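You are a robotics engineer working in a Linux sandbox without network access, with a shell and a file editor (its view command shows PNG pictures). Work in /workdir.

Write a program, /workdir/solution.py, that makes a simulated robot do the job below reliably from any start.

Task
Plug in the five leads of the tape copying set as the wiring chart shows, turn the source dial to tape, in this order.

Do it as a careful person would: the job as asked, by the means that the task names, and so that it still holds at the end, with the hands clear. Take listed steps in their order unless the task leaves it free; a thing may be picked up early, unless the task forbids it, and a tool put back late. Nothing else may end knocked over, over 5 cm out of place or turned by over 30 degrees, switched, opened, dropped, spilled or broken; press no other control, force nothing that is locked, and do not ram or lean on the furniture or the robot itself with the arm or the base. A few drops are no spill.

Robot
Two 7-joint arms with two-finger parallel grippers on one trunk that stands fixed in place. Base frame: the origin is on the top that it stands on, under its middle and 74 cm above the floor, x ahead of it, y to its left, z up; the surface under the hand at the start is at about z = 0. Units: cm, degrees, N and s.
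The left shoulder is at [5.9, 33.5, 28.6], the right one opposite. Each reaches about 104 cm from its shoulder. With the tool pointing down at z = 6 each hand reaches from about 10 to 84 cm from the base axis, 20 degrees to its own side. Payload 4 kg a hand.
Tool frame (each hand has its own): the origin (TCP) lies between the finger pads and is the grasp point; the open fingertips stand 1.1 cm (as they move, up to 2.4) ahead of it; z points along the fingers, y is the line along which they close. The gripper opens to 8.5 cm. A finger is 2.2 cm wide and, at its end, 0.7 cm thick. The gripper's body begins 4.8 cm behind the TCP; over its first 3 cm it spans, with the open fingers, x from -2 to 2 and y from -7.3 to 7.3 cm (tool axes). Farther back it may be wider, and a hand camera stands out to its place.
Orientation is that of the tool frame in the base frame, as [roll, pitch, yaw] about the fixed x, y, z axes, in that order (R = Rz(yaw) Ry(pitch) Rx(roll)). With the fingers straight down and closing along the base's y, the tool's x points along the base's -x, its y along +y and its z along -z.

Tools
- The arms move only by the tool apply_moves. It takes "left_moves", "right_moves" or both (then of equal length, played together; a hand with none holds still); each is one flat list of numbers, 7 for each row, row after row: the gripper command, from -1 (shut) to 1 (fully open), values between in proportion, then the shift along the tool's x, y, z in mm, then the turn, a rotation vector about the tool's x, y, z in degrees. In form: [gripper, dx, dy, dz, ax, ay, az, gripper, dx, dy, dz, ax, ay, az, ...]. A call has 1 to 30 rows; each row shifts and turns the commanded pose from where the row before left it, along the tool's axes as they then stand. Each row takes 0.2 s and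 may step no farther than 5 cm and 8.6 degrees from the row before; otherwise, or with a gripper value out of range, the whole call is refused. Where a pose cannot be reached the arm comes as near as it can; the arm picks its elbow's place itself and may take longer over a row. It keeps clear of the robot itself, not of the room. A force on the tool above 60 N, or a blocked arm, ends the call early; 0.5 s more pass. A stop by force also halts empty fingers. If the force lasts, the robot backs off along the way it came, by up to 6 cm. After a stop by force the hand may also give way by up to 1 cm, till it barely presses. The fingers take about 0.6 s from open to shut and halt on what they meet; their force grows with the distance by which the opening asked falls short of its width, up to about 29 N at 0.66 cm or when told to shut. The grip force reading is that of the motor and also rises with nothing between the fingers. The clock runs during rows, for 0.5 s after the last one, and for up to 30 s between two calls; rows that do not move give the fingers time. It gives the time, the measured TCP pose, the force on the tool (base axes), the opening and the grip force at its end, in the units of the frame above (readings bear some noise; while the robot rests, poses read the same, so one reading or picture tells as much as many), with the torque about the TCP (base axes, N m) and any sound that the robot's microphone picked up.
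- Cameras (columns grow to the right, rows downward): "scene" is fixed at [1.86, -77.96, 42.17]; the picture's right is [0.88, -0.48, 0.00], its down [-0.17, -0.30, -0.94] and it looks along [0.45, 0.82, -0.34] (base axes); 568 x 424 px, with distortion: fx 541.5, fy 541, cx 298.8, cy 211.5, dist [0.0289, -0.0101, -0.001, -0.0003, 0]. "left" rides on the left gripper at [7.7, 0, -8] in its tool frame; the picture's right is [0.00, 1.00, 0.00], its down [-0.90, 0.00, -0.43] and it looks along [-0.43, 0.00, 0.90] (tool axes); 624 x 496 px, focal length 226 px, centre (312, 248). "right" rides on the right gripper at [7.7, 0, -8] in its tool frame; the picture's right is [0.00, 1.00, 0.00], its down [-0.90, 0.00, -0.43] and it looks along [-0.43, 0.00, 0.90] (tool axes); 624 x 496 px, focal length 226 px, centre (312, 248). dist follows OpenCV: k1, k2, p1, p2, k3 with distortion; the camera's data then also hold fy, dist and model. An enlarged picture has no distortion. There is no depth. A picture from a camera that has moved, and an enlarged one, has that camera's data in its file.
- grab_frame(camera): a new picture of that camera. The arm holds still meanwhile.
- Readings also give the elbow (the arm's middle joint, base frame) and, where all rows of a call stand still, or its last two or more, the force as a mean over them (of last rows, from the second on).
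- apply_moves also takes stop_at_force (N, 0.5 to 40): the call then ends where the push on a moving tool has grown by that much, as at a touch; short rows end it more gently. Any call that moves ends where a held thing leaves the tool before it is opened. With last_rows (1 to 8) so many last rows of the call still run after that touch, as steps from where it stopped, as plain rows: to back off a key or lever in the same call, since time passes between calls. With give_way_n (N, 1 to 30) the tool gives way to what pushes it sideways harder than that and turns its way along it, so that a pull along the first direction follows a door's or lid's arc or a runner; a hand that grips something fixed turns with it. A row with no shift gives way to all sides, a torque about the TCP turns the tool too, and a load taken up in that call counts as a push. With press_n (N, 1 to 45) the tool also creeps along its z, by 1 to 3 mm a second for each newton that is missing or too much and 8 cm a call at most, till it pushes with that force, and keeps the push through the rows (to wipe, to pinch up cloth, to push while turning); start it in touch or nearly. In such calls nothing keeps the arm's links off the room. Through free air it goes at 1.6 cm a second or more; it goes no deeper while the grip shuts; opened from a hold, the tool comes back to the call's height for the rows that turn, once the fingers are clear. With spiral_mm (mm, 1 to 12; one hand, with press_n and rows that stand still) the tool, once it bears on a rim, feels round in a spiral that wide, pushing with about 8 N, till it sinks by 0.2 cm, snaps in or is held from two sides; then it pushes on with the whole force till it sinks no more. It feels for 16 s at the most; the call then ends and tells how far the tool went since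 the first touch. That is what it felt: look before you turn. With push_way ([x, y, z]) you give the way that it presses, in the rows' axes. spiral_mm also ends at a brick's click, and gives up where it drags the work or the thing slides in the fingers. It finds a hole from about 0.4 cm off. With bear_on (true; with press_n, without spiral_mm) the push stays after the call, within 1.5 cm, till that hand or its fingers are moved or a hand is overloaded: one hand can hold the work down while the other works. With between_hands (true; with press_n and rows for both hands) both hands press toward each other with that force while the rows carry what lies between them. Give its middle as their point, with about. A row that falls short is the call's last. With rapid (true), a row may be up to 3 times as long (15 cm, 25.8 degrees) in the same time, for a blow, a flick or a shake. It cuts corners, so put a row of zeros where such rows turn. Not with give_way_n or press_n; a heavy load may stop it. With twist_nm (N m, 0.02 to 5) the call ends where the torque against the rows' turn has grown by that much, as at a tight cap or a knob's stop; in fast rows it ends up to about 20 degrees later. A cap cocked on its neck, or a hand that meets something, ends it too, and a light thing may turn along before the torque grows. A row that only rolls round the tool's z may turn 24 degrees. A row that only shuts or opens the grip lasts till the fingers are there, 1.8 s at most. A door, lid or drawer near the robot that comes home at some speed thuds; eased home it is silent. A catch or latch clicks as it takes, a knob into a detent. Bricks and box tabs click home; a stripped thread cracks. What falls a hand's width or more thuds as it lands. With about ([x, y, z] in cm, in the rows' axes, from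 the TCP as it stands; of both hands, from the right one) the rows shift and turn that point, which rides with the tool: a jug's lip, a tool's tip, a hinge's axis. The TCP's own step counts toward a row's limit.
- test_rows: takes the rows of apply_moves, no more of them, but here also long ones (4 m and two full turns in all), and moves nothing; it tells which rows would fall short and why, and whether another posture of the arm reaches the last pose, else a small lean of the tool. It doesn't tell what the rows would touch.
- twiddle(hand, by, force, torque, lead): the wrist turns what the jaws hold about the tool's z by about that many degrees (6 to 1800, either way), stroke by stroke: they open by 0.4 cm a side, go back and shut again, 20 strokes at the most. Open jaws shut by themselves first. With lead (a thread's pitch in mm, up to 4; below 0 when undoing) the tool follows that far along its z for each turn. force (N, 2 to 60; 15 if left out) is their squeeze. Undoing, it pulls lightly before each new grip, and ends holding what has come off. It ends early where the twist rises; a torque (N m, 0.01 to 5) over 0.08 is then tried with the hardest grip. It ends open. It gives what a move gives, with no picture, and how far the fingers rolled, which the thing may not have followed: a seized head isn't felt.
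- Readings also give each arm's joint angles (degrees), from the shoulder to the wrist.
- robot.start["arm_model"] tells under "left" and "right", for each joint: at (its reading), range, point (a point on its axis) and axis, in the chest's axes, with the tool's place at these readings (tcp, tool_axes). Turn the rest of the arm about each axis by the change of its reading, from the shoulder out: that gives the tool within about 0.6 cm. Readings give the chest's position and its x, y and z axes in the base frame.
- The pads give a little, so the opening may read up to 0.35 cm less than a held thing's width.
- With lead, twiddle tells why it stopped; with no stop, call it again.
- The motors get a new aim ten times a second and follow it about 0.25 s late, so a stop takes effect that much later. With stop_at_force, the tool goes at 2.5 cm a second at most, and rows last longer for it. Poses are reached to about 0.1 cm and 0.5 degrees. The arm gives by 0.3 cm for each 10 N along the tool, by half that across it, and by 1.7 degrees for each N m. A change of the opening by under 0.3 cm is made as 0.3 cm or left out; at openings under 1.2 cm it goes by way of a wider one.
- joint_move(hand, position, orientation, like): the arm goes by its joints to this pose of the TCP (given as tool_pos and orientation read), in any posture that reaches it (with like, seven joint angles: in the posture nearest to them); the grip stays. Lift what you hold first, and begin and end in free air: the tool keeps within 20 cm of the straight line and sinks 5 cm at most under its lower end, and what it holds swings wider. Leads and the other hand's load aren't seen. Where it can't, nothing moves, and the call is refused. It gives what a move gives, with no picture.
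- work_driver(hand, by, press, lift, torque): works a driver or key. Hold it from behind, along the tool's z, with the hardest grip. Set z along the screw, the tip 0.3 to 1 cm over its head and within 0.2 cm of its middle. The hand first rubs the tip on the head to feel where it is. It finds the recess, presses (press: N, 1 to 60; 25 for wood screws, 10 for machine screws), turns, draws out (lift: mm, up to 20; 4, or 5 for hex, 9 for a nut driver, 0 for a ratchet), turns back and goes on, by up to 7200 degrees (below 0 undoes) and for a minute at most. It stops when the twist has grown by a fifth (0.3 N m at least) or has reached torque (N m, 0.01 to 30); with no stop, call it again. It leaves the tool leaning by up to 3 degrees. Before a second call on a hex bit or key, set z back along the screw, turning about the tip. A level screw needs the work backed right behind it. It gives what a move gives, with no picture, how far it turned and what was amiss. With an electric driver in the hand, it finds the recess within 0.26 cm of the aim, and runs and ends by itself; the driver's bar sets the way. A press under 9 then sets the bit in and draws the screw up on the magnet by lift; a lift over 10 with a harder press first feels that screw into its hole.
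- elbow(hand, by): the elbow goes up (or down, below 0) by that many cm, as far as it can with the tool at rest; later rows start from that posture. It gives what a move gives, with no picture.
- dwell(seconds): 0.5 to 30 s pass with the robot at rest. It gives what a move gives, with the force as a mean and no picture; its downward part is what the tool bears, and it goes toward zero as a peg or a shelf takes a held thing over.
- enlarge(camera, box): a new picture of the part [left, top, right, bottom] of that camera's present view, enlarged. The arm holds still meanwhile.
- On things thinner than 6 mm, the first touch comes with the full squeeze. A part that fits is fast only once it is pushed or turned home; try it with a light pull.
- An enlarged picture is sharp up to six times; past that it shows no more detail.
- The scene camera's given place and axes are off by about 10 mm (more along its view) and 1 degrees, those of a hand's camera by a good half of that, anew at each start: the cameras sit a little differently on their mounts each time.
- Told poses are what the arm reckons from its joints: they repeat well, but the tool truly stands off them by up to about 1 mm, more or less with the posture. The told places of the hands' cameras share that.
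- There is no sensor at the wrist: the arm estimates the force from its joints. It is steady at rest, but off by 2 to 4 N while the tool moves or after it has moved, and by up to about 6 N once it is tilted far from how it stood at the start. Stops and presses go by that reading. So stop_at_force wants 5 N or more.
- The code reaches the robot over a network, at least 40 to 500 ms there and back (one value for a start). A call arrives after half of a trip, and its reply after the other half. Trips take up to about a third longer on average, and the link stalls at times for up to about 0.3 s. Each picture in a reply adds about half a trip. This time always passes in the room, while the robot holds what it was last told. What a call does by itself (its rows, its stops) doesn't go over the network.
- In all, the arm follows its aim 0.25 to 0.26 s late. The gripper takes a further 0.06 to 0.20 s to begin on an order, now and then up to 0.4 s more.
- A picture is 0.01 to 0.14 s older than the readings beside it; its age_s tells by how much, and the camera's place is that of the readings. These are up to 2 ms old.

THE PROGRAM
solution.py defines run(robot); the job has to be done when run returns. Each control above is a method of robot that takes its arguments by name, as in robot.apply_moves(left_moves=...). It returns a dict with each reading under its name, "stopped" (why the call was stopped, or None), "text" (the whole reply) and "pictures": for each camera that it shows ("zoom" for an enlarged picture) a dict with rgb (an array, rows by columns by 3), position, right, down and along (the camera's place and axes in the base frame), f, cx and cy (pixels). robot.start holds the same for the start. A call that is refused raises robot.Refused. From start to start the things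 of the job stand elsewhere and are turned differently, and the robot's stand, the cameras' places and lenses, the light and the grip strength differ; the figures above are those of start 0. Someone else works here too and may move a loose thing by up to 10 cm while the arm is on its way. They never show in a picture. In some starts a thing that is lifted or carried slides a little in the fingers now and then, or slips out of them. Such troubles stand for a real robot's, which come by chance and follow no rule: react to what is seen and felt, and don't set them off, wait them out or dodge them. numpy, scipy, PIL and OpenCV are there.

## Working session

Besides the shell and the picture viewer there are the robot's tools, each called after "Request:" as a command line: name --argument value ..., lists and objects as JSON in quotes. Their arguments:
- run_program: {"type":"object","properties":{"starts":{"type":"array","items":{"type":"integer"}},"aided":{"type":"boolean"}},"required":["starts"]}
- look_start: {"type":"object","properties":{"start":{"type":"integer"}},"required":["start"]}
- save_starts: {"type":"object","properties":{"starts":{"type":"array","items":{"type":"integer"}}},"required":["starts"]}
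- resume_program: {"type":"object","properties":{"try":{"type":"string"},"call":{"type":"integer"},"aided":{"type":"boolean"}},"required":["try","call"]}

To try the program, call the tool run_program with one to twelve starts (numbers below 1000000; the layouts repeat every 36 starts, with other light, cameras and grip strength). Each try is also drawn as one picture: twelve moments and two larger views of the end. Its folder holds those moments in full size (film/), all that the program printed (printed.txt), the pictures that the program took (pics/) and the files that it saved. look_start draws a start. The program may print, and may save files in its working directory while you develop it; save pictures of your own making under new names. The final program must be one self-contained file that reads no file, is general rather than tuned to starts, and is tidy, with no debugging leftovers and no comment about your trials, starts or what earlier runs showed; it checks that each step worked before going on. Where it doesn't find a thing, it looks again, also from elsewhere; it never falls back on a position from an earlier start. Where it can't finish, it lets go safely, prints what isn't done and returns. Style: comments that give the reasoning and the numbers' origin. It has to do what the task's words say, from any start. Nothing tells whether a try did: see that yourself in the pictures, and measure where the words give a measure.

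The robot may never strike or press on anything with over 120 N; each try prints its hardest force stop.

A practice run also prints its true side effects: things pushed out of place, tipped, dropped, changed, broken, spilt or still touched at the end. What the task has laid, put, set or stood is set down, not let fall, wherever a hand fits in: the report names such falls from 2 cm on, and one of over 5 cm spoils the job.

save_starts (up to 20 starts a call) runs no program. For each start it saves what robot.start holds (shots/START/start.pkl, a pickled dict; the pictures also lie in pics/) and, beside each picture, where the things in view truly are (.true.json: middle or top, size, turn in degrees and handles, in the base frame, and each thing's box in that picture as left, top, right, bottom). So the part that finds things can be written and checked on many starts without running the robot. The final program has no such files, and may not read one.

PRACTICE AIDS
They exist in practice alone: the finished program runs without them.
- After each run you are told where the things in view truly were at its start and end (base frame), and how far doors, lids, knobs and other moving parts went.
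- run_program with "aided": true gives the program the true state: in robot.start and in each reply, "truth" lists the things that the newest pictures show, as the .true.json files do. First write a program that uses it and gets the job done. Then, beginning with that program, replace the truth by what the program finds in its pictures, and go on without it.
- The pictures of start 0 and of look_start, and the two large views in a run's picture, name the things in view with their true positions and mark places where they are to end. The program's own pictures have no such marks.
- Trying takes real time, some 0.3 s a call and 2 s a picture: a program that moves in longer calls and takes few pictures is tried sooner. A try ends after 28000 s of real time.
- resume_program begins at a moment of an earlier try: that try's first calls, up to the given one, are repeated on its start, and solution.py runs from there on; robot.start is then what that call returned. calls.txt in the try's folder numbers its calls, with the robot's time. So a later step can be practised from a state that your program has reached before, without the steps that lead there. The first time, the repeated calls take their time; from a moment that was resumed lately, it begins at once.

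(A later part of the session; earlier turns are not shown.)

```bash
cd /workdir; cat solution.py | sed -n 520,900p
```

```text
# ---------------------------------------------------------------- the leads on the table

BODY = 2.6  # length of a plug's body; its strain relief adds RELIEF behind
RELIEF = 1.1


@dataclass
class Lead:
    colour: str
    ends: tuple  # the (device, socket) pairs that the wiring chart joins with it
    tint: tuple  # log(red / green) and log(blue / green) of its plastic, less those of the table's wood
    berth: float  # how far left of the row's middle it is laid to be out of the way of the leads before it
    width: float = 1.2  # of a plug's body
    height: float = 1.2
    pin: float = 1.4  # length of the metal part

    @property
    def round(self):
        return self.width == self.height


# The set's wiring chart, in the order of work; each lead's ends are named from left to right.
LEADS = (
    Lead("white", (("cassette player", "PLAY L"), ("audio converter", "IN L")), (-0.16, 0.30), -12),
    Lead("red", (("cassette player", "PLAY R"), ("audio converter", "IN R")), (0.68, 0.25), 30),
    Lead("yellow", (("battery pack", "9V OUT"), ("cassette player", "9V IN")), (0.0, -0.56), 53, pin=0.9),
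    Lead("blue", (("audio converter", "DATA"), ("disk drive", "DATA")), (-0.53, 0.82), -30, 1.7, 1.0, 0.9),
    Lead("green", (("audio converter", "SPKR"), ("small speaker", "IN")), (-0.73, -0.10), -53))
SOCKETS = [(lead, end) for lead in LEADS for end in lead.ends]


@dataclass(eq=False)
class Plug:
    """A loose plug: the middle of its body's front, the way that it points and by how much its nose dips."""
    lead: Lead
    front: np.ndarray
    yaw: float
    likeness: float = 0.0
    dip: float = 0.0

    def at(self, ahead, left=0.0):
        return self.front + np.asarray(ahead)[..., None] * heading(self.yaw) \
            + np.asarray(left)[..., None] * heading(self.yaw + 90)


def triangulate(lead, sightings):
    """A lying plug in space, from two (eye, plug as drawn on the table's map) pairs taken from either side of it.

    A bent cord lifts a plug's tail by up to 25 degrees, and a plug may lie on another cord."""
    rays = [(eye, (plug.at(-BODY / 2) - eye) / np.linalg.norm(plug.at(-BODY / 2) - eye)) for eye, plug in sightings]
    across = [np.eye(3) - np.outer(ray, ray) for _, ray in rays]
    middle = np.linalg.solve(sum(across), sum(part @ eye for part, (eye, _) in zip(across, rays)))
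    axis = np.cross(*(np.cross(ray, heading(plug.yaw)) for (_, ray), (_, plug) in zip(rays, sightings)))
    axis *= np.sign(axis @ heading(sightings[0][1].yaw)) / np.linalg.norm(axis)
    yaw, dip = np.degrees([np.arctan2(axis[1], axis[0]), -np.arcsin(axis[2])])
    dip *= abs(dip) > 3  # less is within the error of the measurement
    sin, cos = np.sin(np.radians(dip)), np.cos(np.radians(dip))
    # The height at which it rests on the table, by a rounded rim or by its pin's point, is surer than the measured one.
    resting = max(lead.height / 2 * cos + (BODY / 2 - 0.1) * abs(sin), 0.08 + (BODY / 2 + lead.pin) * sin)
    middle[2] -= 0.12  # a plug's lit top shows better than its shaded underside
    if middle[2] < resting + 0.3:  # on a cord it would lie 0.4 higher
        middle[2] = resting
    return Plug(lead, middle + BODY / 2 * (cos * heading(yaw) - sin * UP), yaw, 1.0, dip)


def patch(ahead, left, cell=0.1):
    """The (ahead, left) pairs of a rectangle's points."""
    axes = [np.linspace(*span, max(2, round((span[1] - span[0]) / cell) + 1)) for span in (ahead, left)]
    return np.stack(np.meshgrid(*axes, indexing="ij"), -1).reshape(-1, 2)


class TableMap:
    """The table from above, at the height of a lying plug's axis, with each cell's share of each lead's colour."""

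    def __init__(self, views, x_range, y_range, cell, hidden=(), height=0.6):
        self.cell, self.origin = cell, np.array([x_range[0], y_range[0]])
        grid = np.meshgrid(np.arange(*x_range, cell), np.arange(*y_range, cell), indexing="ij")
        points = np.stack([*grid, np.full_like(grid[0], height)], -1)
        self.rgb, nearest = np.zeros(points.shape, np.uint8), np.full(points.shape[:2], np.inf)
        self.open = np.zeros(points.shape[:2], bool)
        self.share = {lead.colour: np.zeros(points.shape[:2], np.float32) for lead in LEADS}
        for view in views:
            seen = view.sees(points)
            shapes = np.zeros(view.rgb.shape[:2], np.uint8)
            for corners in hidden:
                cv2.fillConvexPoly(shapes, cv2.convexHull(view.project(corners).clip(-2e4, 2e4).astype(np.int32)), 1)
            table = seen & (view.sample(points, shapes) == 0)
            # Each cell is taken from the view that has it nearest to its middle.
            off_middle = np.linalg.norm(view.project(points) - view.project(points[seen].mean(0)), axis=-1) \
                if seen.any() else np.inf
            better = table & (off_middle < nearest)
            if not better.any():
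                continue
            rgb = view.sample(points, view.rgb)
            for colour, share in self.colour_shares(rgb, table).items():
                self.share[colour][better] = share[better]
            self.rgb[better], nearest[better] = rgb[better], off_middle[better]
            self.open |= better

    def colour_shares(self, rgb, table):
        """Colours are taken relative to the wood nearby, which cancels the light and the camera's cast."""
        filled = np.where(table[..., None], rgb, np.median(rgb[table], axis=0)).astype(np.uint8)
        small = cv2.resize(filled, None, fx=self.cell / 0.2, fy=self.cell / 0.2, interpolation=cv2.INTER_AREA)
        wood = cv2.resize(cv2.medianBlur(small, 27), rgb.shape[1::-1])  # over 5 cm, where plugs and cords are the lesser part
        ratio = np.log((cv2.GaussianBlur(filled.astype(np.float32), (0, 0), 0.6) + 4) / (wood + np.float32(4)))
        tint, light = ratio[..., (0, 2)] - ratio[..., 1:2], ratio[..., 1]
        shares = {}
        for lead in LEADS:
            own = np.array(lead.tint, np.float32)
            share = tint @ own / (own @ own)
            agreement = tint @ own / (np.linalg.norm(tint, axis=-1) * np.linalg.norm(own) + 1e-6)
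            shares[lead.colour] = np.clip((share - 0.2) / 0.5, 0, 1) * np.clip((agreement - 0.8) / 0.1, 0, 1)
        # White, blue and bare metal have the same tint against wood; white is the light one, blue the strong one.
        shares["blue"] *= np.clip((tint[..., 1] - 0.35) / 0.15, 0, 1)
        shares["white"] *= np.clip((light + 0.16) / 0.12, 0, 1) * (1 - shares["blue"])
        return shares

    def value(self, image, points):
        """A map's values at points; zero outside of it."""
        cells = ((np.asarray(points)[..., :2] - self.origin) / self.cell).astype(np.float32)
        rows = cells.reshape(-1, cells.shape[-2], 2)
        return cv2.remap(image.astype(np.float32, copy=False), rows[..., 1], rows[..., 0],
                         cv2.INTER_LINEAR).reshape(cells.shape[:-1])

    def plug_likeness(self, lead, middles, yaws):
        """How much like a plug, up to 1, the lead's colour lies about each of these middles of a body.

        Colour on the body and its tail counts for it; colour beside them or where the bare pin should be counts against."""
        half, end = lead.width / 2, BODY / 2
        sides = np.concatenate([patch((-end, end), (half + 0.05, half + 0.35)),
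                                patch((-end - RELIEF, -end - 0.1), (0.5, half + 0.2))])
        parts = ((patch((-end + 0.05, end - 0.05), (-half + 0.05, half - 0.05)), 0.7),
                 (patch((-end - RELIEF - 0.3, -end), (-0.15, 0.15)), 0.3),
                 (np.concatenate([sides, sides * (1, -1)]), -0.6),
                 (patch((end + 0.05, end + 0.9), (-half, half)), -0.4))
        cos, sin = np.cos(np.radians(yaws))[:, None], np.sin(np.radians(yaws))[:, None]
        total = 0
        for flat, weight in parts:
            offsets = np.stack([flat[:, 0] * cos - flat[:, 1] * sin, flat[:, 0] * sin + flat[:, 1] * cos], -1)
            total = total + weight * self.value(self.share[lead.colour], middles[:, None] + offsets).mean(1)
        return total

    def crowding(self, plug, behind):
        """From 0 to 1, how much cord lies across the plug's pin or where the fingers go, so far behind its front."""
        half = plug.lead.width / 2
        beside = patch((-behind - 1.35, -behind + 1.35), (half + 0.25, half + 1.3))
        flat = np.concatenate([beside, beside * (1, -1), patch((0.3, plug.lead.pin + 0.2), (-half - 0.6, half + 0.6))])
        cords = self.value(np.max(list(self.share.values()), axis=0), plug.at(flat[:, 0], flat[:, 1]))
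        return float(np.clip((cords > 0.5).sum() * 0.01 / 0.4 - 0.1, 0, 1))

    def uppermost(self, plug):
        """The length of cord from a plug to where another cord first lies on it."""
        others = np.max([share for colour, share in self.share.items() if colour != plug.lead.colour], axis=0)
        own = self.share[plug.lead.colour]
        _, parts = cv2.connectedComponents(((own > 0.3) & (own > others)).astype(np.uint8))
        cell = np.round((plug.at(-BODY / 2)[:2] - self.origin) / self.cell).astype(int)
        part = parts[tuple(np.clip(cell, 0, np.array(parts.shape) - 1))]
        contours, _ = cv2.findContours(((parts == part) & (parts > 0)).astype(np.uint8), cv2.RETR_LIST, cv2.CHAIN_APPROX_NONE)
        return sum(cv2.arcLength(contour, True) for contour in contours) * self.cell / 2

    def fit_plug(self, lead, middle, yaw, reach, turn):
        """The likeliest plug whose body lies within reach of that middle and within turn of that yaw."""
        pose = np.array([*middle[:2], yaw])
        for reach, turn, step in ((reach, turn, 12.0), (0.3, 12, 3.0), (0.1, 3, 0.75)):
            shifts = np.linspace(-reach, reach, max(7, round(reach / 0.15) + 1))
            poses = pose + np.array(list(itertools.product(shifts, shifts, np.arange(-turn, turn + 0.1, step))))
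            scores = self.plug_likeness(lead, poses[:, :2], poses[:, 2])
            pose = poses[scores.argmax()]
        return Plug(lead, np.array([*pose[:2], lead.height / 2]) + BODY / 2 * heading(pose[2]), wrapped(pose[2]),
                    float(scores.max()))

    def plugs(self, lead, least=0.45):
        """The lead's plugs that show in the map, the clearest first."""
        thick = cv2.GaussianBlur(self.share[lead.colour], (0, 0), 0.4 / self.cell, borderType=cv2.BORDER_CONSTANT)
        found = []
        while thick.max() > 0.48 and len(found) < 6:  # a cord alone comes to 0.4
            peak = np.array(np.unravel_index(thick.argmax(), thick.shape))
            found.append(self.fit_plug(lead, self.origin + peak * self.cell, 0.0, 0.9, 180))
            for centre in (peak, (found[-1].at(-BODY / 2)[:2] - self.origin) / self.cell):
                cv2.circle(thick, (round(centre[1]), round(centre[0])), round(1.2 / self.cell), 0, -1)
        kept = []
        for plug in sorted(found, key=lambda plug: -plug.likeness):
            # A plug's tail can pass for a second, fainter plug: none may overlap a clearer one.
            spine = plug.at(np.linspace(-BODY, 0, 6))[:, None]
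            if plug.likeness > least and all(
                    np.linalg.norm(spine - other.at(np.linspace(-BODY - RELIEF, 0, 12)), axis=-1).min() > 0.8
                    for other in kept):
                kept.append(plug)
        return kept


# ---------------------------------------------------------------- a plug in the hand

TIP = 2.38  # from the TCP to the fingertips when they are nearly shut
FINGER = 1.1  # half the width of a finger
GRIP = 1.68  # from a plug body's front back to the fingers' middle, which leaves them 0.6 clear of the device
PLAY = 0.9  # by how much the fingers open wider than a plug, to take it or let it go


def gripper_points(opening):
    """Points on the outline of the fingers, the gripper's body, the wrist and the camera, in the tool frame."""
    half = opening / 2
    slices = ((2.4, 1.1, half + 0.7), (0.8, 1.1, half + 1.3), (-1.4, 1.4, half + 1.9), (-3.0, 1.4, min(half + 3.2, 7.0)),
              (-4.8, 1.9, min(half + 5.0, 7.3)), (-6.3, 1.9, 7.3), (-7.8, 1.9, 7.3))
    points = [(x, y, z) for z, deep, wide in slices for x in (-deep, deep) for y in np.linspace(-wide, wide, 9)]
    for z, radius in ((-8.8, 2.3), (-8.8, 3.3), (-8.8, 4.3), (-8.8, 5.3), (-11.0, 5.3), (-14.0, 5.3), (-17.0, 5.3)):
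        points += [radius * heading(angle) + z * UP for angle in range(0, 360, 20)]
    points += itertools.product((5.0, 7.7, 10.4), (-2.4, 0.0, 2.4), (-6.0, -11.0))
    return np.array(points)


def clearance(pose, opening, devices):
    """How near the hand comes to any of the devices."""
    place, axes = pose
    points = place + gripper_points(opening) @ axes.T
    return min(device.distance(points) for device in devices)


@dataclass
class Grip:
    """A way to hold a level plug: the tool leans by tilt, and its fingertips reach drop below the plug's axis."""
    tilt: float
    drop: float
    behind: float = GRIP
    turn: float = 0.0  # 180 puts the camera on the side of the pin

    @classmethod
    def from_table(cls, plug, tilt, behind, turn):
        """Half a centimetre past the axis, or as low as it goes: the fingers' corners stay a millimetre above the table."""
        lean = tilt - plug.dip * np.cos(np.radians(turn))
        room = plug.front[2] + behind * np.sin(np.radians(plug.dip)) - 0.1 - FINGER * abs(np.sin(np.radians(lean)))
        return cls(tilt, min(0.5, room), behind, turn)

    @classmethod
    def behind_body(cls, tilt):
        """On the thin strain relief: the fingers' front edges bear on the back of the body and cannot slip."""
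        return cls(tilt, max(0.7, 0.2 + FINGER * np.sin(np.radians(tilt))), BODY + FINGER * np.cos(np.radians(tilt)) + 0.3)

    def pose(self, front, yaw, dip=0.0):
        """The tool's pose that puts the plug's front there, with its nose down by dip."""
        frame = turned([0, 0, yaw]) @ turned([0, dip, 0])
        axes = frame @ tool_axes(self.turn, self.tilt)
        return front - frame @ (self.behind, 0, self.drop) - TIP * axes[:, 2], axes

    def seen_shift(self, view, tool, lead):
        """By how much the held plug's front, seen against the wood, lies further ahead than it should."""
        place, axes = tool
        frame = axes @ tool_axes(0, self.tilt).T
        front = place + TIP * axes[:, 2] + frame @ (self.behind, 0, self.drop)
        image = log_colours(view)
        tints = image[..., (0, 2)] - image[..., 1:2]
        wood = np.median(view.sample((front + patch((-5.5, -4.0), (-2.5, 2.5)) @ frame.T[:2])[None], tints)[0], axis=0)
        # From behind and above, the outline is the front's upper rim to either side of the pin.
        left = np.r_[np.linspace(0.5, 0.67, 5), -np.linspace(0.5, 0.67, 5)] * lead.width / 2
        up = np.sqrt(lead.width ** 2 / 4 - left ** 2) if lead.round else lead.height / 2 + 0 * left
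        rim, steps = front + np.stack([0 * left, left, up], 1) @ frame.T, np.linspace(0.7, -0.7, 71)
        share = (view.sample(rim[:, None] + steps[:, None] * frame[:, 0], tints) - wood) @ lead.tint \
            / np.dot(lead.tint, lead.tint)
        sides = cv2.blur(share.reshape(2, 5, -1).mean(1), (3, 1))
        inside = sides > max(0.4, 0.6 * np.percentile(sides, 85))
        return np.mean([steps[row.argmax()] if row.any() else -1.0 for row in inside])


# ---------------------------------------------------------------- the job

CARRY = 5.0  # height of a carried plug's axis: over the plugged cords, and low in case it slips
STAGE = 9.0  # this far before a device, the camera sees a held plug against the wood
SNAG = 9.0  # a pull on a carried plug that would begin to drag a device
PRESSES = 5  # how often a started plug is pushed again
LIFTS = 3  # how often a lead is laid aside; each time its cord is bent further
HANGING = 44.0  # held by one plug at this height, a lead hangs clear of the table
LOOP = 21.0  # how far the loop of a plugged lead reaches out from the devices
TABLE = 64.0  # the table's ends are 69 from the middle of the row


@dataclass(eq=False)
class Plan:
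    """A way to take a plug, and the socket that it is meant for. A cost of 1 is about that of a doubtful reach."""
    arm: Arm
    plug: Plug
    grip: Grip
    cost: float
    end: tuple = None


class Job:
    """What is known of the set, and the steps that change it."""

    def __init__(self, robot):
        readings = dict(robot.start)
        self.arms = [Arm(robot, name, readings) for name in ("left", "right")]
        self.arm = None  # the one at work
        self.devices = copying_set()
        self.settled = {}  # copies of the long devices as they stood when pushed against the batten
        self.found_yaw = {}  # each device's yaw before it was first pushed
        self.failed = []  # plans that came to nothing
        self.presses = collections.Counter()
        self.lifts = collections.Counter()
        self.spots = []  # where plugs have been laid afresh
        self.lies_at = {}  # for each lead, the y at which it was last seen or laid
        self.tries = 0  # how often the present step has failed; a repeated look is taken from elsewhere
        self.dial_set = False

    @property
    def placed(self):
        return [device for device in self.devices.values() if device.front is not None]

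    @property
    def middle(self):
        """The middle of the row's front, on the table; the weights follow from the devices' widths."""
        return (self.devices["cassette player"].front * 0.27 + self.devices["audio converter"].front * 0.73) * (1, 1, 0)

    def state(self, end):
        """True where the plug is home, False where it is only started, None where the socket is empty."""
        return self.devices[end[0]].plugged.get(end[1])

    def take_over(self, arm):
        """One arm works at a time; the other stands out of its way."""
        if arm is not self.arm:
            if self.arm:
                self.arm.park()
            self.arm = None
            arm.jump(*HOME)
            self.arm = arm

    def arm_for(self, y):
        """The arm at work, unless that place lies well over on the other's side."""
        return self.arm if self.arm and self.arm.side * y > -10 else self.arms[int(y < 0)]

    def persist(self, step, *arguments):
        """Do a step, with up to six tries."""
        for self.tries in range(6):
            try:
                result = step(*arguments)
                self.tries = 0
                return result
            except (Trouble, ValueError) as trouble:  # a fit to a useless picture may end in the latter
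                self.let_go()
                reason = str(trouble)
        self.tries = 0
        raise Trouble(reason)

    def let_go(self):
        """Lay down what the hand holds, open it and go up."""
        arm = self.arm
        if arm is None:
            return
        if arm.opening == 0 and arm.read("finger_gap") > 0.2:
            arm.push(-UP, max(0.1, arm.place[2] - TIP - 0.15), 7)  # the lightest touch that the force reading shows
        if arm.opening < 1:
            arm.set_opening(arm.read("finger_gap") + PLAY)
        if arm.place[2] < ABOVE - 6:
            arm.shift(6 * UP)

    # ------------------------------------------------------------ looking

    def calibrate(self):
        """Look at the devices' print from many sides and work out how the camera sits. Returns the views."""
        arm, side = self.arm, self.arm.side
        views = []
        for x, y, z, yaw, tilt, roll in ((45, 0, 24, 0, -10, 0), (42, -4, 24, 75, 0, 0), (35, -16, 18, 35, 30, 0),
                                         (34, -14, 24, 0, 20, 0), (36, -4, 18, 0, 20, -25), (36, -4, 17, 0, 45, 0),
                                         (36, 10, 19, -30, 25, 0), (34, 8, 24, 0, 20, 0)):
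            arm.move(([x, side * y - 5, z + self.tries], tool_axes(side * yaw, tilt, side * roll)))
            views.append(arm.look())
        mount = fit_mount(views)
        if mount is None:
            raise Trouble(f"the {arm.name} camera could not be calibrated")
        arm.mount = mount
        return [View(view.picture, mount) for view in views[3::2]]

    def view_from(self, target, yaws, distance):
        """Bring the camera to look at a point from 40 degrees above or steeper, along the first of the yaws that it can."""
        arm = self.arm
        if arm.opening < FULL_GAP:
            arm.set_opening(FULL_GAP)
        yaws = np.asarray(yaws) + (0, 12, -12)[self.tries % 3]
        for steep, farther, yaw, tilt in itertools.product(np.radians((40, 55)), (0, 4, 8), yaws, (20, 10, 0, 30, -10)):
            axes = tool_axes(yaw, tilt)
            eye = target + (distance + farther) * (np.sin(steep) * UP - np.cos(steep) * heading(yaw))
            pose = eye - axes @ CAMERA_AT, axes
```

```bash
cd /workdir; cat solution.py | sed -n 900,1400p
```

```text
            pose = eye - axes @ CAMERA_AT, axes
            if arm.ease(pose) > 2 and clearance(pose, FULL_GAP, self.placed) > 2.0:
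                if np.linalg.norm(arm.place - pose[0]) < 14 and arm.can(pose) and all(
                        clearance(((arm.place + pose[0]) / 2, tool), FULL_GAP, self.placed) > 1.5 for tool in (arm.axes, axes)):
                    return arm.move(pose)
                with contextlib.suppress(Unreachable):
                    return arm.travel(pose)
        raise Trouble(f"the {arm.name} camera cannot get a view of {np.round(target)}")

    def view_above(self, target, yaw):
        """Bring the camera as nearly straight above a point as the arm's reach allows."""
        arm = self.arm
        poses = []
        for tilt, height in itertools.product((0, 10, 20), (ABOVE + 3 * (self.tries % 2), ABOVE - 3)):
            axes = tool_axes(yaw, tilt)
            poses.append(arm.reachable((target - axes @ CAMERA_AT) * (1, 1, 0) + height * UP, axes))
        for pose in sorted(poses, key=lambda pose: np.linalg.norm((arm.camera_pose(*pose)[0] - target)[:2]) // 2):
            if clearance(pose, arm.opening, self.placed) > 2.0:
                with contextlib.suppress(Unreachable):
                    return arm.travel(pose)
        raise Unreachable(f"the {arm.name} camera cannot get above {np.round(target)}")

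    def find(self, device, guess):
        """Find a device within a hand's width of a guess."""
        views, way = [], np.sign(guess[1])
        for yaws in ((0, 15 * way), (30 * way, -20 * way)):
            self.view_from(guess, yaws, 30)
            views.append(self.arm.look(guess, 2 if self.tries < 2 else 1.3))
        spread = np.array([-1, 1]) * (9 + 2 * self.tries)
        likeness, front, yaw = find_device(views, device, guess[0] + spread, guess[1] + spread)
        if likeness < 0.4:  # sockets in plain view come to about 0.8
            raise Trouble(f"the {device.name} was not found")
        device.front, device.yaw = front, yaw

    def find_beside(self, device, neighbour, way):
        """Find a device that stands next to a known one, on its left (way 1) or its right (-1)."""
        self.find(device, neighbour.front + way * ((device.size[0] + neighbour.size[0]) / 2 + 4) * heading(90))

    def measure(self, device, label, distance=18):
        """Bring a device's pose up to date, exactly at one of its sockets."""
        arm, spread = self.arm, np.array([-3.0, 3.0])
        for lost in (False, True):
            if lost:
                self.find(device, device.front)
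            self.view_from(device.socket(label), device.yaw + np.array([0, 10, -10]) * arm.side, distance)
            likeness, front, yaw = find_device([arm.look(device.front, 1.6 if len(device.sockets) > 1 else 3)], device,
                                               device.front[0] + spread, device.front[1] + spread)
            if likeness > 0.33:
                break
        else:
            raise Trouble(f"the {device.name} was not found")
        device.front, device.yaw = front, yaw
        views = [arm.look(device.socket(label), 5)]
        self.view_from(device.socket(label), device.yaw + np.array([35, -35, 20, -20]) * arm.side, distance)
        views.append(arm.look(device.socket(label), 5))
        centre, yaw, share = fit_socket(views, label, device.socket(label), device.yaw)
        if share < 0.6:
            raise Trouble(f"the socket {label} of the {device.name} could not be made out")
        device.yaw = yaw
        device.front = device.front + (centre - device.socket(label)) * (1, 1, 0)

    def table_map(self, views, x_range, y_range, cell, height=0.6, hidden=()):
        """A map without the devices and the plugs in their sockets."""
        hidden = [*hidden, *(device.corners() for device in self.placed)]
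        box = np.array(list(itertools.product((-BODY - RELIEF, 0), (-1.5, 1.5), (-0.8, 0.8))))
        for device in self.placed:
            hidden += [device.socket(label) + box @ turned([0, 0, device.yaw]).T for label in device.plugged]
        return TableMap(views, x_range, y_range, cell, hidden, height)

    def survey(self, y):
        """A map of the table before the devices, for half a metre to either side of y."""
        self.take_over(self.arm_for(y))
        arm, x = self.arm, self.middle[0]
        arm.travel((np.array([x - 12 - 3 * (self.tries % 2), np.clip(y, -40, 40), 38.0]), tool_axes(0, -10)))
        y_range = np.clip([y - 50, y + 50], self.middle[1] - TABLE, self.middle[1] + TABLE)
        views = [arm.look([x - 18, y + aside, 0], 2) for aside in (-22, 22)]
        # The edge of an arm's white pedestal could pass for a white plug.
        return self.table_map(views, (8, x + 14), y_range, 0.1, hidden=[each.pedestal for each in self.arms])

    def loose_plugs(self, lead):
        """The lead's plugs that lie on the table, the left one first, and a map that shows them."""
        count = sum(self.state(end) is None for end in lead.ends)

        def belief(plug):
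            """A clear plug comes to 0.9 and a bend of cord to 0.65 at most; where a hand has failed there may be no plug."""
            return plug.likeness - 0.1 * min(2, sum(np.linalg.norm(plan.plug.front - plug.front) < 2 for plan in self.failed))

        surveys = []
        for y in (self.lies_at.get(lead.colour, self.middle[1]), self.middle[1] + 30, self.middle[1] - 30):
            table = self.survey(y)
            plugs = sorted(table.plugs(lead), key=belief, reverse=True)[:count]
            surveys.append((plugs, table))
            if len(plugs) == count and belief(plugs[-1]) > 0.66:
                break
        else:
            plugs, table = max(surveys, key=lambda survey: sum(map(belief, survey[0])))
        if not plugs:
            raise Trouble(f"no loose plug of the {lead.colour} lead is to be seen")
        for other in LEADS:
            seen = table.plugs(other, 0.6) if other.colour not in self.lies_at else []
            if seen:
                self.lies_at[other.colour] = np.mean([plug.front[1] for plug in seen])
        self.lies_at[lead.colour] = np.mean([plug.front[1] for plug in plugs])
        return sorted(plugs, key=lambda plug: -plug.at(-BODY - RELIEF)[1]), table

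    def look_closely(self, plug, yaw):
        """The plug as it lies now, seen from above and 10 cm to either side with the tool at this yaw."""
        lead, middle, sightings = plug.lead, plug.at(-BODY / 2), []
        for left in (10, -10, 0):
            with contextlib.suppress(Unreachable):
                self.view_above(plug.at(-BODY / 2, left) - 3 * heading(yaw), yaw)
                view = self.arm.look(middle, 4)
                table = self.table_map([view], middle[0] + np.array([-9, 9]), middle[1] + np.array([-9, 9]), 0.05,
                                       lead.height / 2)
                # Seen at a slant, a body covers more of the map than its own width.
                slope = abs((view.eye - middle) @ heading(plug.yaw + 90)) / view.eye[2]
                width = lead.width * np.hypot(1, slope) if lead.round else lead.width + lead.height * slope
                sightings += [(view.eye, seen) for seen in table.plugs(dataclasses.replace(lead, width=width))
                              if np.linalg.norm(seen.front - plug.front) < 1.8 and abs(wrapped(seen.yaw - plug.yaw)) < 30][:1]
            if len(sightings) == 2:
                if abs((sightings[0][0] - sightings[1][0]) @ heading(plug.yaw + 90)) > 7:
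                    return triangulate(lead, sightings)
                break
        if not sightings:
            raise Trouble(f"the {lead.colour} plug is no longer where it was")
        return dataclasses.replace(sightings[-1][1], lead=lead)

    def plug_in_socket(self, lead, end):
        """The plug that sticks in a socket, seen from above; None where there is none."""
        device = self.devices[end[0]]
        socket, ahead = device.socket(end[1]), heading(device.yaw)
        self.take_over(self.arm_for(socket[1]))
        self.view_above(socket - 3 * ahead, device.yaw)
        table = TableMap([self.arm.look(socket - 2 * ahead, 5)], socket[0] + np.array([-9, 4]), socket[1] + np.array([-6, 6]),
                         0.05, [other.corners(SOCKET_Z) for other in self.placed], SOCKET_Z)
        plug = table.fit_plug(lead, socket - BODY / 2 * ahead, device.yaw, 2.4, 12)
        return dataclasses.replace(plug, front=np.array([*plug.front[:2], SOCKET_Z])) if plug.likeness > 0.3 else None

    # ------------------------------------------------------------ planning

    def takes(self, plug, table, tilts, behinds=(GRIP,), turns=(0,)):
        """The ways in which an arm could take a plug where it lies. Those that have failed there before cost more."""
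        failed = [plan for plan in self.failed if np.linalg.norm(plan.plug.front - plug.front) < 1]
        for arm, tilt, behind, turn in itertools.product(self.arms, tilts, behinds, turns):
            grip = Grip.from_table(plug, tilt, behind, turn)
            pose = grip.pose(plug.front, plug.yaw)
            if arm.ease(pose) > 0.5 and clearance(pose, plug.lead.width + PLAY, self.placed) > 0.5:
                cost = 2 / arm.ease(pose) + 0.1 * (arm is not self.arm) + 0.3 * bool(turn) + abs(behind - GRIP) \
                    + 3 * table.crowding(plug, behind) \
                    + sum(1 + (plan.arm is arm) + (plan.grip == grip) + (plan.grip.behind == behind) for plan in failed) / 2
                yield Plan(arm, plug, grip, cost)

    def can_put(self, plan, front, yaw):
        """Whether the plan's arm can bring its plug to that pose without passing the end of joint 7's travel."""
        take, put = plan.grip.pose(plan.plug.front, plan.plug.yaw), plan.grip.pose(front, yaw)
        return plan.arm.ease(put) > 0.5 and abs(plan.arm.stretch(*take)[2] - plan.arm.stretch(*put)[2]) < 180 \
            and clearance(put, plan.plug.lead.width + PLAY, self.placed) > 0.3

    def insertions(self, plug, table, end):
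        """The plans by which a plug could go from where it lies into that socket."""
        device = self.devices[end[0]]
        socket, ahead = device.socket(end[1]), heading(device.yaw)
        for plan in self.takes(plug, table, (0, 3, 6, 9, 12, 15, 18)):
            ease = plan.arm.ease(*(plan.grip.pose(socket + way * ahead, device.yaw) for way in (-2.5, 0.5)))
            if ease > 0.5 and self.can_put(plan, socket, device.yaw):
                yield dataclasses.replace(plan, end=end, cost=plan.cost + 2 / ease + abs(plan.grip.tilt - 9) / 20)

    # ------------------------------------------------------------ handling things

    def nudge(self, device, left, slant=0.0, distance=5.0):
        """Push on a device's front with the fingertips, so far left of its middle. Returns how far it went."""
        arm, ahead, way = self.arm, heading(device.yaw), heading(device.yaw + slant)
        touch, axes = Grip(10, 0.5, FINGER).pose(device.front + left * heading(device.yaw + 90), device.yaw)
        run_up = 1.0 / (way @ ahead)
        place = touch - run_up * way
        arm.travel((place + 4 * UP, axes), (place, axes), (place + 3 * way, axes))
        opening = 0.0 if left else 0.7  # in the middle is a socket; shut, the fingers are narrow enough to catch in it
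        if arm.opening != opening:
            arm.set_opening(opening)
        arm.move((place, axes), step=1.0, stop_at_force=10)
        arm.push(way, run_up + distance, 24, step=0.12)  # the devices slide at 9 to 22 N
        gone = (arm.place - touch) @ way
        arm.play(arm.rows([(arm.place - 1.2 * ahead, axes), (arm.place - 1.2 * ahead + 4 * UP, axes)]))
        return gone

    def stand_off(self, device):
        """How far a device stands before the line of the settled ones, and by how many degrees it is turned from it."""
        line = max(self.settled.values(), key=lambda other: other.front[0])
        # A device may not end up turned by 30 degrees from how it was found.
        goal = np.clip(line.yaw, *(self.found_yaw.setdefault(device, device.yaw) + np.array([-26, 26])))
        return (line.front - device.front) @ heading(line.yaw), device.yaw - goal

    def settle(self, device, label):
        """Slide a device squarely against the batten behind it, which then holds it against the push of a plug.

        A device that touches the batten with one corner only would swing round under that push and jam the plug."""
        width = device.size[0]
        for rounds in range(6):
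            self.measure(device, label, 18 if device.name in self.settled else 24)
            if rounds and width > 10:
                self.settled[device.name] = dataclasses.replace(device)
            gap, skew = self.stand_off(device) if self.settled else (np.inf, device.yaw)
            side = np.copysign(1, skew)  # the side that is further from the batten
            if device.plugged or rounds == 5 or (gap < 0.6 and abs(skew) < 2):
                return
            if width > 10:
                # 5.9 cm from the middle is between two sockets, and there a push leaves the other end about where it is.
                gone = [self.nudge(device, 5.9 * side * way) for way in (1, -1, 1)]
                device.front = device.front + np.mean(gone[1:]) * heading(device.yaw)
                continue
            if gap > 0.4 + width / 2 * np.sin(np.radians(abs(skew))):
                device.front = device.front + self.nudge(device, 0.0, distance=min(gap + 0.6, 5.0)) * heading(device.yaw)
            if abs(skew) >= 2:
                # Pushed near a front corner, the box turns about a point 6 cm back on its other side; the finger follows.
                turn, lever = np.clip(skew, -12, 12), width - 1.3
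                slant = side * np.degrees(np.arctan2(6, lever)) - turn / 2
                gone = self.nudge(device, side * (width / 2 - 1.3), slant, np.hypot(6, lever) * np.radians(abs(turn)) + 0.5)
                device.front = device.front + 0.8 * gone * heading(device.yaw + slant)
                device.yaw -= turn

    def pick_up(self, plan, route):
        """Look at a plan's plug from near by and shut the fingers on it. Returns the plug and the grip as it came out.

        route gives, for a plug and a grip, the poses that are to follow; nothing is taken unless they are in reach."""
        self.take_over(plan.arm)
        arm = plan.arm
        self.failed.append(plan)  # until it has worked
        plug = self.look_closely(plan.plug, plan.plug.yaw + plan.grip.turn)
        for name, label in plug.lead.ends:
            if np.linalg.norm(plug.front - self.devices[name].socket(label)) < 2:  # to lift it would drag the device
                self.devices[name].plugged.setdefault(label, False)
                raise Trouble(f"the {plug.lead.colour} plug is not loose but sticks in its socket")
        grip = Grip.from_table(plug, plan.grip.tilt, plan.grip.behind, plan.grip.turn)
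        place, axes = grip.pose(plug.front, plug.yaw, plug.dip)
        arm.set_opening(plug.lead.width + PLAY)
< truncated lines 236-237 >
...tep=0.5), stop_at_force=10)
        high = arm.place[2] - place[2]
        # Only a plug that is to go into a socket must be held just so; any other may come with a cord.
        if high > (0.2 if plan.end else 0.45):
            raise Trouble(f"the fingers met something {high:.1f} cm above the table")
        arm.set_opening(0.0)
        gap = arm.read("finger_gap")
        if abs(gap - plug.lead.width) > (0.22 if plan.end else 0.55):
            arm.set_opening(max(gap, plug.lead.width) + PLAY)
            raise Trouble(f"the fingers shut on {gap:.1f} cm, which is not a {plug.lead.colour} plug")
        return plug, dataclasses.replace(grip, drop=grip.drop - (high + arm.place[2] - place[2]) / 2)

    def carry_way(self, plug, grip, front, yaw):
        """Poses that lift a lying plug and take it there, with the tool as upright as the reach allows."""
        start = plug.front * (1, 1, 0) + CARRY * UP
        turn, upright = wrapped(yaw - plug.yaw), grip.tilt * np.cos(np.radians(grip.turn))
        poses = [grip.pose(start, plug.yaw, plug.dip)]
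        for share in np.linspace(0, 1, 5)[1:]:
            choices = [grip.pose(start + share * (front - start), plug.yaw + share * turn, upright + lean)
                       for lean in sorted(range(-28, 29, 4), key=abs)]
            poses.append(max(choices, key=lambda pose: min(self.arm.ease(pose), 1.5)))
        return poses

    def check_grip(self, lead):
        """The opening must be that of the plug's body, but for the give of the pads."""
        if abs(self.arm.read("finger_gap") - lead.width) > 0.22:
            raise Trouble(f"the {lead.colour} plug slipped out of the fingers")

    def lay_aside(self, lead):
        """Lift a whole lead by one plug, which draws it out from among the others, and lay it down at its berth."""
        plugs, table = self.loose_plugs(lead)
        side = np.sign(lead.berth)
        yaw = 20 * side  # the way that this side's wrist likes it
        spot, ahead = self.middle + (-7, lead.berth, lead.height / 2), heading(yaw)

        def plans_for(plug):
            return (plan for plan in self.takes(plug, table, (0, 10, -10, 20), (GRIP, 0.6, 2.4), (0, 180))
                    if plan.arm.side == side and self.can_put(plan, spot, yaw))

        # A cord that lies on this one before its bend, 25 cm from the plug, would be lifted with it.
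        plans = [dataclasses.replace(plan, cost=plan.cost + abs(plan.grip.tilt) / 20 + max(0, 32 - table.uppermost(plug)) / 10)
                 for plug in plugs for plan in plans_for(plug)]
        if not plans:
            return self.relay(plugs, table, spot - (0, 25 * side, 0), plans_for)
        plan = min(plans, key=lambda plan: plan.cost)
        across = heading(yaw + 90) * (4 if plan.plug is plugs[0] else -4)

        def route(plug, grip):
            # The cord keeps the bend of its U. The far plug lands first; then the hand goes back and forth to lay the U.
            laying = (3 * ahead - across + HANGING * UP, 3 * ahead - across + (HANGING - 6) * UP,
                      -12 * ahead - across / 2 + 21 * UP, -11 * ahead + across + 12 * UP, across + 2 * UP)
            points = [(plug.front + CARRY * UP, plug.yaw), (plug.at(-6) + HANGING * UP, plug.yaw),
                      *((spot + point, yaw) for point in laying)]
            return [plan.arm.reachable(*grip.pose(*point)) for point in points]

        plug, grip = self.pick_up(plan, route)
        plan.arm.move(*route(plug, grip), step=2.0, stop_at_force=SNAG)
        if plan.arm.read("finger_gap") < 0.2:
            raise Trouble(f"the {lead.colour} lead slipped out of the fingers")
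        self.let_go()
        self.lies_at[lead.colour] = spot[1]
        self.failed.remove(plan)

    def free_spots(self, plugs, table, goal):
        """Poses in which one of the plugs could be laid on free table, with their costs, those near the goal first."""
        lead = plugs[0].lead
        anchor = next((self.devices[name].socket(label) for name, label in lead.ends if self.state((name, label)) is not None),
                      None)
        taken = np.max([share for colour, share in table.share.items() if colour != lead.colour], axis=0) + ~table.open
        spots = []
        for back, left in itertools.product((5, 7, 10, 14, 18), np.arange(-55, 56, 2.5)):
            spot = Plug(lead, self.middle + (-back, left, lead.height / 2), 0.0)
            if anchor is not None:
                # The further it lies from the plugged end, the more the cord turns a plug outward.
                aside = spot.front[1] - anchor[1]
                spot.yaw = np.sign(aside) * np.clip((abs(aside) - 14) * 3.5, 0, 80)
                if np.linalg.norm(spot.front - anchor) > 32:  # the cord must stay slack
                    continue
            cost = np.linalg.norm(spot.front - goal) \
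                + 300 * np.mean(table.value(taken, spot.at(*patch((-6, 2.5), (-2.2, 2.2), 0.15).T)) > 0.5) \
                + 50 * self.in_the_way(spot) + sum(20 for front in (*self.spots, *(plug.front for plug in plugs))
                                                   if np.linalg.norm(spot.front - front) < 4)
            spots.append((cost / 10, spot))
        return sorted(spots, key=lambda spot: spot[0])

    def relay(self, plugs, table, goal, plans_for):
        """Lay one of the plugs down afresh near the goal, so that there are plans for it even if it then turns a little."""
        lead = plugs[0].lead
        takes = [plan for plug in plugs for plan in self.takes(plug, table, (0, 10, -10, 20, -20), (GRIP, 0.6, 2.4), (0, 180))]
        takes.sort(key=lambda plan: plan.cost + abs(plan.grip.tilt) / 20)
        choices = []
        for cost, spot in self.free_spots(plugs, table, goal):
            if choices and cost > min(choice[0] for choice in choices):
                break
            plan = next((plan for plan in takes if self.can_put(plan, spot.front, spot.yaw)), None)
            if plan:
                cost += plan.cost + abs(plan.grip.tilt) / 20 + np.mean([
                    min((then.cost for then in plans_for(dataclasses.replace(spot, yaw=spot.yaw + turn))), default=8)
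                    for turn in (-15, 15)])
                choices.append((cost, plan, spot))
        if not choices:
            raise Trouble(f"no hand can get at the {lead.colour} lead")
        cost, plan, spot = min(choices, key=lambda choice: choice[0])

        def route(plug, grip):
            # The last stretch goes the way that the plug points, so that the cord does not turn it when it is let go.
            return [*self.carry_way(plug, grip, spot.at(-4) + CARRY * UP, spot.yaw), grip.pose(spot.front + 1.5 * UP, spot.yaw)]

        plug, grip = self.pick_up(plan, route)
        plan.arm.move(*route(plug, grip), step=2.0, stop_at_force=SNAG)
        self.let_go()
        self.spots.append(spot.front)
        self.lies_at[lead.colour] = spot.front[1]
        self.failed.remove(plan)

    def release(self, ahead):
        """Let go of a plug in a socket and rise clear of it."""
        self.arm.set_opening(2.6)
        self.arm.shift(4 * UP - 0.5 * ahead)

    def grip_as_seen(self, lead, grip):
        """The grip, corrected by a look at the held plug."""
        arm = self.arm
        view = arm.look(arm.place + arm.axes[:, 2] * 2, 5)
        shift = grip.seen_shift(view, arm.tool_seen(view), lead)
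        if abs(shift) < 0.65:  # the picture is searched no further
            return dataclasses.replace(grip, behind=grip.behind + shift)
        if self.tries < 2:
            raise Trouble(f"the {lead.colour} plug sits askew in the fingers")
        return grip

    def enter(self, lead, grip, socket, yaw):
        """Feel for the socket's hole with the pin. Returns how far the plug then is short of its seat.

        The fingers centre a plug sideways, so a miss is one of height. The mouth takes a pin from about 0.18 off, hence
        the steps of 0.2; the first aim is a little high, since the cord's weight draws a held plug down."""
        arm, ahead = self.arm, heading(yaw)
        for higher in (0.06, 0.26, -0.14, 0.46, -0.34):
            seat, axes = grip.pose(socket + higher * UP, yaw)
            arm.move((seat - (lead.pin + 0.5) * ahead, axes))
            self.check_grip(lead)
            arm.snapped = False
            met = arm.push(ahead, lead.pin + 2.0, 15)["stopped"]
            short = (seat - arm.place) @ ahead
            if not (met or arm.snapped):
                break
            # A pin that stands on the device's front comes away freely; one that has entered holds on.
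            if arm.snapped or short < lead.pin - 0.2 or arm.push(-ahead, 1.0, 6)["stopped"]:
                return short
        arm.push(-ahead, 5.0, 6)
        raise Trouble(f"the {lead.colour} plug missed its socket")

    def connect(self, plan):
        """Take a plug from the table and push it into its socket."""
        self.take_over(plan.arm)
        arm, lead = plan.arm, plan.plug.lead
        device, label = self.devices[plan.end[0]], plan.end[1]
        self.settle(device, label)
        socket, ahead = device.socket(label), heading(device.yaw)
        before, over = socket - (lead.pin + 0.8) * ahead, (CARRY - SOCKET_Z) * UP
        stage = socket - STAGE * ahead + over
        plug, grip = self.pick_up(plan, lambda plug, grip: [*self.carry_way(plug, grip, stage, device.yaw), *(
            grip.pose(front, device.yaw) for front in (before, socket + 0.5 * ahead))])
        arm.move(*self.carry_way(plug, grip, stage, device.yaw), step=2.0, stop_at_force=SNAG)
        self.check_grip(lead)
        self.lifts[lead.colour] = LIFTS  # it has been carried over the other cords, so it can no longer lie under them
        grip = self.grip_as_seen(lead, grip)
        arm.move(grip.pose(before + over, device.yaw), grip.pose(before, device.yaw), step=1.0, stop_at_force=SNAG)
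        device.plugged[label] = False  # whatever goes wrong from here on, it may stick in the socket
        arm.drive(ahead, self.enter(lead, grip, socket, device.yaw) + 1.2)
        device.plugged[label] = arm.snapped
        self.failed.remove(plan)
        self.release(ahead)

    def press_home(self, lead, end):
        """Push a started plug home from behind its body, where the pads cannot slide off it or hold it askew."""
        device, label = self.devices[end[0]], end[1]
        plug = self.plug_in_socket(lead, end)
        if plug is None:
            del device.plugged[label]
            return
        aside = (plug.front - device.socket(label)) @ heading(device.yaw + 90)
        if abs(aside) > 0.5:  # the device has swung round
            device.front, device.yaw = device.front + aside * heading(device.yaw + 90), plug.yaw
        ahead = heading(device.yaw)
        # The more the tool leans, the harder the wrist can push.
        tilts = [tilt for tilt in (45, 35, 25, 10, 0) if tilt <= (10, 35, 45)[min(self.presses[end], 2)]]
        for tilt, arm in itertools.product(tilts, sorted(self.arms, key=lambda arm: arm is not self.arm)):
            place, axes = Grip.behind_body(tilt).pose(plug.front, device.yaw)
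            if arm.ease((place, axes), (place + 2 * ahead, axes)) > 1:
                break
        self.presses[end] += 1
        self.take_over(arm)
        arm.set_opening(2.6)
        arm.travel((place + 3 * UP, axes), (place, axes), (place + 2 * ahead, axes))
        arm.move((place, axes), step=1.0, stop_at_force=10)
        arm.set_opening(0.0)
        arm.snapped = False
        if arm.read("finger_gap") < 0.15:  # what was seen lies on the table below the socket
            del device.plugged[label]
        else:
            arm.drive(ahead, 2.0)
            device.plugged[label] = arm.snapped
        self.release(ahead)

    def dial_pointer(self, axis, yaw):
        self.view_above(axis - 3 * heading(yaw), yaw)
        return read_dial(self.arm.look(axis, 6), axis)

    def turn_dial(self):
        """Take the dial by its bar and turn it to TAPE, which is its end stop."""
        converter = self.devices["audio converter"]
        self.take_over(self.arm_for(converter.front[1]))
        self.measure(converter, "MIC")
        axis = converter.front + DIAL_BACK * heading(converter.yaw) + (DIAL_TOP - SOCKET_Z) * UP
        goal, yaw = converter.yaw + TAPE, self.dial_pointer(axis, converter.yaw)
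        if abs(wrapped(yaw - goal)) > 6:
            place = axis + (TIP - 1.2) * UP  # the fingertips reach 1.2 down the bar's sides
            turn = [(place, tool_axes(angle)) for angle in np.linspace(yaw, goal - 2, 4)]
            self.take_over(max(self.arms, key=lambda arm: min(arm.ease(*turn), 4) + (arm is self.arm) * (-1) ** self.tries))
            arm = self.arm
            arm.set_opening(2.6)
            arm.travel((place + 3 * UP, turn[0][1]), *turn)
            arm.move(turn[0], step=1.0, stop_at_force=10)
            arm.set_opening(0.0)
            arm.play(arm.rows(turn[1:], turn=4.5), twist_nm=0.8)
            arm.set_opening(2.6)
            arm.shift(5 * UP)
            off = abs(wrapped(self.dial_pointer(axis, converter.yaw) - goal))
            if off > 6:
                raise Trouble(f"the dial stands {off:.0f} degrees off TAPE")
        self.dial_set = True

    # ------------------------------------------------------------ the steps in their order

    def find_converter(self):
        converter = self.devices["audio converter"]
        self.take_over(self.arms[0])
        likeness, front, yaw = find_device(self.calibrate(), converter, (30.0, 56.0), (-40.0, 30.0))
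        if likeness < 0.25:
            raise Trouble("the audio converter was not found")
        converter.front, converter.yaw = front, yaw

    def set_up(self):
        """Calibrate the cameras, find the devices and settle them, each half of the row with its own arm."""
        battery, player, converter, drive, speaker = self.devices.values()
        for arm in self.arms:
            self.persist(arm.park)
        self.persist(self.find_converter)
        self.persist(self.find_beside, player, converter, 1)
        self.persist(self.find_beside, battery, player, 1)
        self.persist(self.settle, player, "REC R")
        self.persist(self.settle, battery, "9V OUT")
        self.persist(self.take_over, self.arms[1])
        self.persist(self.calibrate)
        self.persist(self.find_beside, drive, converter, -1)
        self.persist(self.find_beside, speaker, drive, -1)
        for device, label in ((converter, "MIC"), (speaker, "IN"), (drive, "DATA")):
            self.persist(self.settle, device, label)

    def in_the_way(self, plug):
        """Whether a plug of a wholly loose lead lies where the loop of an earlier lead hangs or will hang.

        From there it could only be taken by threading its cord through that loop, which would drag the devices."""
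        spans = [sorted(self.devices[name].socket(label)[1] for name, label in earlier.ends)
```

```bash
cd /workdir; cat solution.py | sed -n 1400,1600p; head -130 runs/034_start9/calls.txt | cut -c1-200
```

```text
        spans = [sorted(self.devices[name].socket(label)[1] for name, label in earlier.ends)
                 for earlier in LEADS[:LEADS.index(plug.lead)]]
        return all(self.state(end) is None for end in plug.lead.ends) and plug.front[0] > self.middle[0] - LOOP \
            and any(right - 5 < plug.front[1] < left + 5 for right, left in spans)

    def next_plug(self, lead):
        """Do the next thing that gets the lead's plugs nearer to being home."""
        for end in lead.ends:
            if self.state(end) is False and self.presses[end] < PRESSES:
                return self.press_home(lead, end)
        plugs, table = self.loose_plugs(lead)
        for other in reversed(LEADS[LEADS.index(lead):]):
            seen = table.plugs(other, 0.55)
            if self.lifts[other.colour] < LIFTS and any(map(self.in_the_way, seen)):
                self.lies_at[other.colour] = np.mean([plug.front[1] for plug in seen])
                self.lay_aside(other)
                self.lifts[other.colour] += 1
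                return
        ends = [end for end in lead.ends if self.state(end) is None]
        middle = np.mean([self.devices[name].socket(label) for name, label in ends], axis=0)
        # The plug on the side to which the lead must go leads the way, so that the cord is not crossed.
        leftward = middle[1] > self.lies_at[lead.colour]
        plans = [dataclasses.replace(plan, cost=plan.cost + 1.5 * (len(plugs) > 1 and leftward == bool(index))
                                     + 4 * (index != place))
                 for (index, plug), (place, end) in itertools.product(enumerate(plugs), enumerate(ends))
                 for plan in self.insertions(plug, table, end)]
        if self.tries == 3 and len(ends) == 2 and lead.round:  # a flat plug might land on its back
            return self.lay_aside(lead)
        if not plans or self.tries in (2, 4):
            return self.relay(plugs, table, middle - (10, 0, SOCKET_Z),
                              lambda plug: (plan for end in ends for plan in self.insertions(plug, table, end)))
        plan = min(plans, key=lambda plan: plan.cost)
        self.connect(plan)

    def wanting(self, end):
        """Whether there is still something to try for this socket."""
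        return self.state(end) is None or (not self.state(end) and self.presses[end] < PRESSES)

    def inspect(self, lead, end):
        """See that a plug has not been drawn out again by the later work."""
        device, label = self.devices[end[0]], end[1]
        plug = self.plug_in_socket(lead, end)
        if plug is None:
            del device.plugged[label]
        elif (device.socket(label) - plug.front) @ heading(device.yaw) > 0.3:  # twice the error of this look
            device.plugged[label] = False

    def work(self):
        """The leads first, in up to three rounds with a look at every plug after each; the dial only after that."""
        self.set_up()
        for _ in range(3):
            for lead in LEADS:
                with contextlib.suppress(Trouble):  # the other leads are still worth doing, and this one gets another round
                    for _ in range(12):  # two plugs, with room for laying aside and for further pushes
                        if any(map(self.wanting, lead.ends)):
                            self.persist(self.next_plug, lead)
            for lead, end in sorted(SOCKETS, key=lambda pair: self.devices[pair[1][0]].socket(pair[1][1])[1]):
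                if self.state(end):
                    self.persist(self.inspect, lead, end)
            if not any(self.wanting(end) for _, end in SOCKETS):
                return self.persist(self.turn_dial)

    def leave(self):
        """End with the hands empty and out of the way."""
        with contextlib.suppress(Trouble):
            self.let_go()
        for arm in [self.arm] if self.arm else self.arms:
            with contextlib.suppress(Trouble):
                self.persist(arm.park)

    def left_undone(self):
        undone = [f"the {lead.colour} lead is not home in {end[1]} of the {end[0]}"
                  for lead, end in SOCKETS if not self.state(end)]
        return undone + ["the source dial is not at TAPE"] * (not self.dial_set)


def run(robot):
    job = Job(robot)
    try:
        job.work()
    except Trouble as trouble:
        print(f"Giving up: {trouble}.")
    finally:
        job.leave()
    undone = job.left_undone()
    print(f"Not done: {'; '.join(undone)}." if undone else "All five leads are plugged in and the dial is at TAPE.")
1 1.1 s apply_moves
2 6.2 s joint_move
3 7.6 s apply_moves
4 10.1 s joint_move
5 16.2 s joint_move
6 18.8 s apply_moves
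7 19.0 s grab_frame
8 22.7 s apply_moves
9 22.9 s grab_frame
10 25.2 s apply_moves
11 25.4 s grab_frame
12 27.4 s apply_moves
13 27.7 s grab_frame
14 29.5 s apply_moves
15 29.7 s grab_frame
16 31.7 s apply_moves
17 32.0 s grab_frame
18 34.4 s apply_moves
19 34.6 s grab_frame
20 36.3 s apply_moves
21 36.5 s grab_frame
22 40.2 s test_rows
23 42.7 s apply_moves
24 42.9 s enlarge
25 43.3 s test_rows
26 45.0 s apply_moves
27 45.2 s enlarge
28 46.0 s test_rows
29 50.5 s apply_moves
30 50.7 s enlarge
31 51.1 s test_rows
32 52.9 s apply_moves
33 53.2 s enlarge
34 53.6 s test_rows
35 55.3 s apply_moves
36 55.6 s enlarge
37 56.0 s enlarge
38 56.4 s test_rows
39 58.2 s apply_moves
40 58.4 s enlarge
41 58.8 s test_rows
42 61.7 s apply_moves
43 63.5 s apply_moves
44 65.8 s apply_moves
45 70.3 s apply_moves
46 71.6 s apply_moves
47 71.9 s test_rows
48 74.8 s apply_moves
49 77.2 s apply_moves
50 82.5 s apply_moves
51 83.9 s apply_moves
52 84.1 s test_rows
53 87.0 s apply_moves
54 89.4 s apply_moves
55 94.8 s apply_moves
56 96.1 s apply_moves
57 97.8 s apply_moves
58 98.1 s test_rows
59 99.7 s apply_moves
60 99.9 s enlarge
61 100.4 s enlarge
62 100.8 s test_rows
63 102.5 s apply_moves
64 102.8 s enlarge
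65 103.2 s test_rows
66 105.9 s apply_moves
67 106.2 s enlarge
68 106.5 s test_rows
69 107.7 s apply_moves
70 108.0 s enlarge
71 108.3 s test_rows
72 110.1 s apply_moves
73 110.3 s enlarge
74 110.7 s test_rows
75 112.8 s apply_moves
76 113.1 s enlarge
77 113.5 s test_rows
78 115.4 s apply_moves
79 115.6 s enlarge
80 116.0 s test_rows
81 117.8 s apply_moves
82 118.0 s enlarge
83 118.5 s test_rows
84 121.0 s apply_moves
85 121.3 s enlarge
86 121.7 s enlarge
87 122.0 s test_rows
88 123.8 s apply_moves
89 124.0 s enlarge
90 124.5 s test_rows
91 128.0 s apply_moves
92 129.7 s apply_moves
93 132.0 s apply_moves
94 138.8 s apply_moves
95 139.9 s apply_moves
96 141.8 s apply_moves
97 142.1 s test_rows
98 143.4 s apply_moves
99 143.7 s enlarge
100 144.1 s enlarge
101 144.5 s test_rows
102 146.3 s apply_moves
103 146.6 s enlarge
104 146.9 s test_rows
105 150.4 s apply_moves
106 152.2 s apply_moves
107 154.5 s apply_moves
108 160.5 s apply_moves
109 161.6 s apply_moves
110 163.4 s apply_moves
111 163.6 s test_rows
112 165.0 s apply_moves
113 165.2 s enlarge
114 165.6 s enlarge
115 166.0 s test_rows
116 167.7 s apply_moves
117 168.0 s enlarge
118 168.4 s test_rows
119 171.9 s apply_moves
120 173.8 s apply_moves
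121 176.1 s apply_moves
122 181.3 s apply_moves
123 182.4 s apply_moves
124 184.2 s apply_moves
125 184.4 s test_rows
126 185.8 s apply_moves
127 186.0 s enlarge
128 186.4 s enlarge
129 186.8 s test_rows
130 188.5 s apply_moves
```

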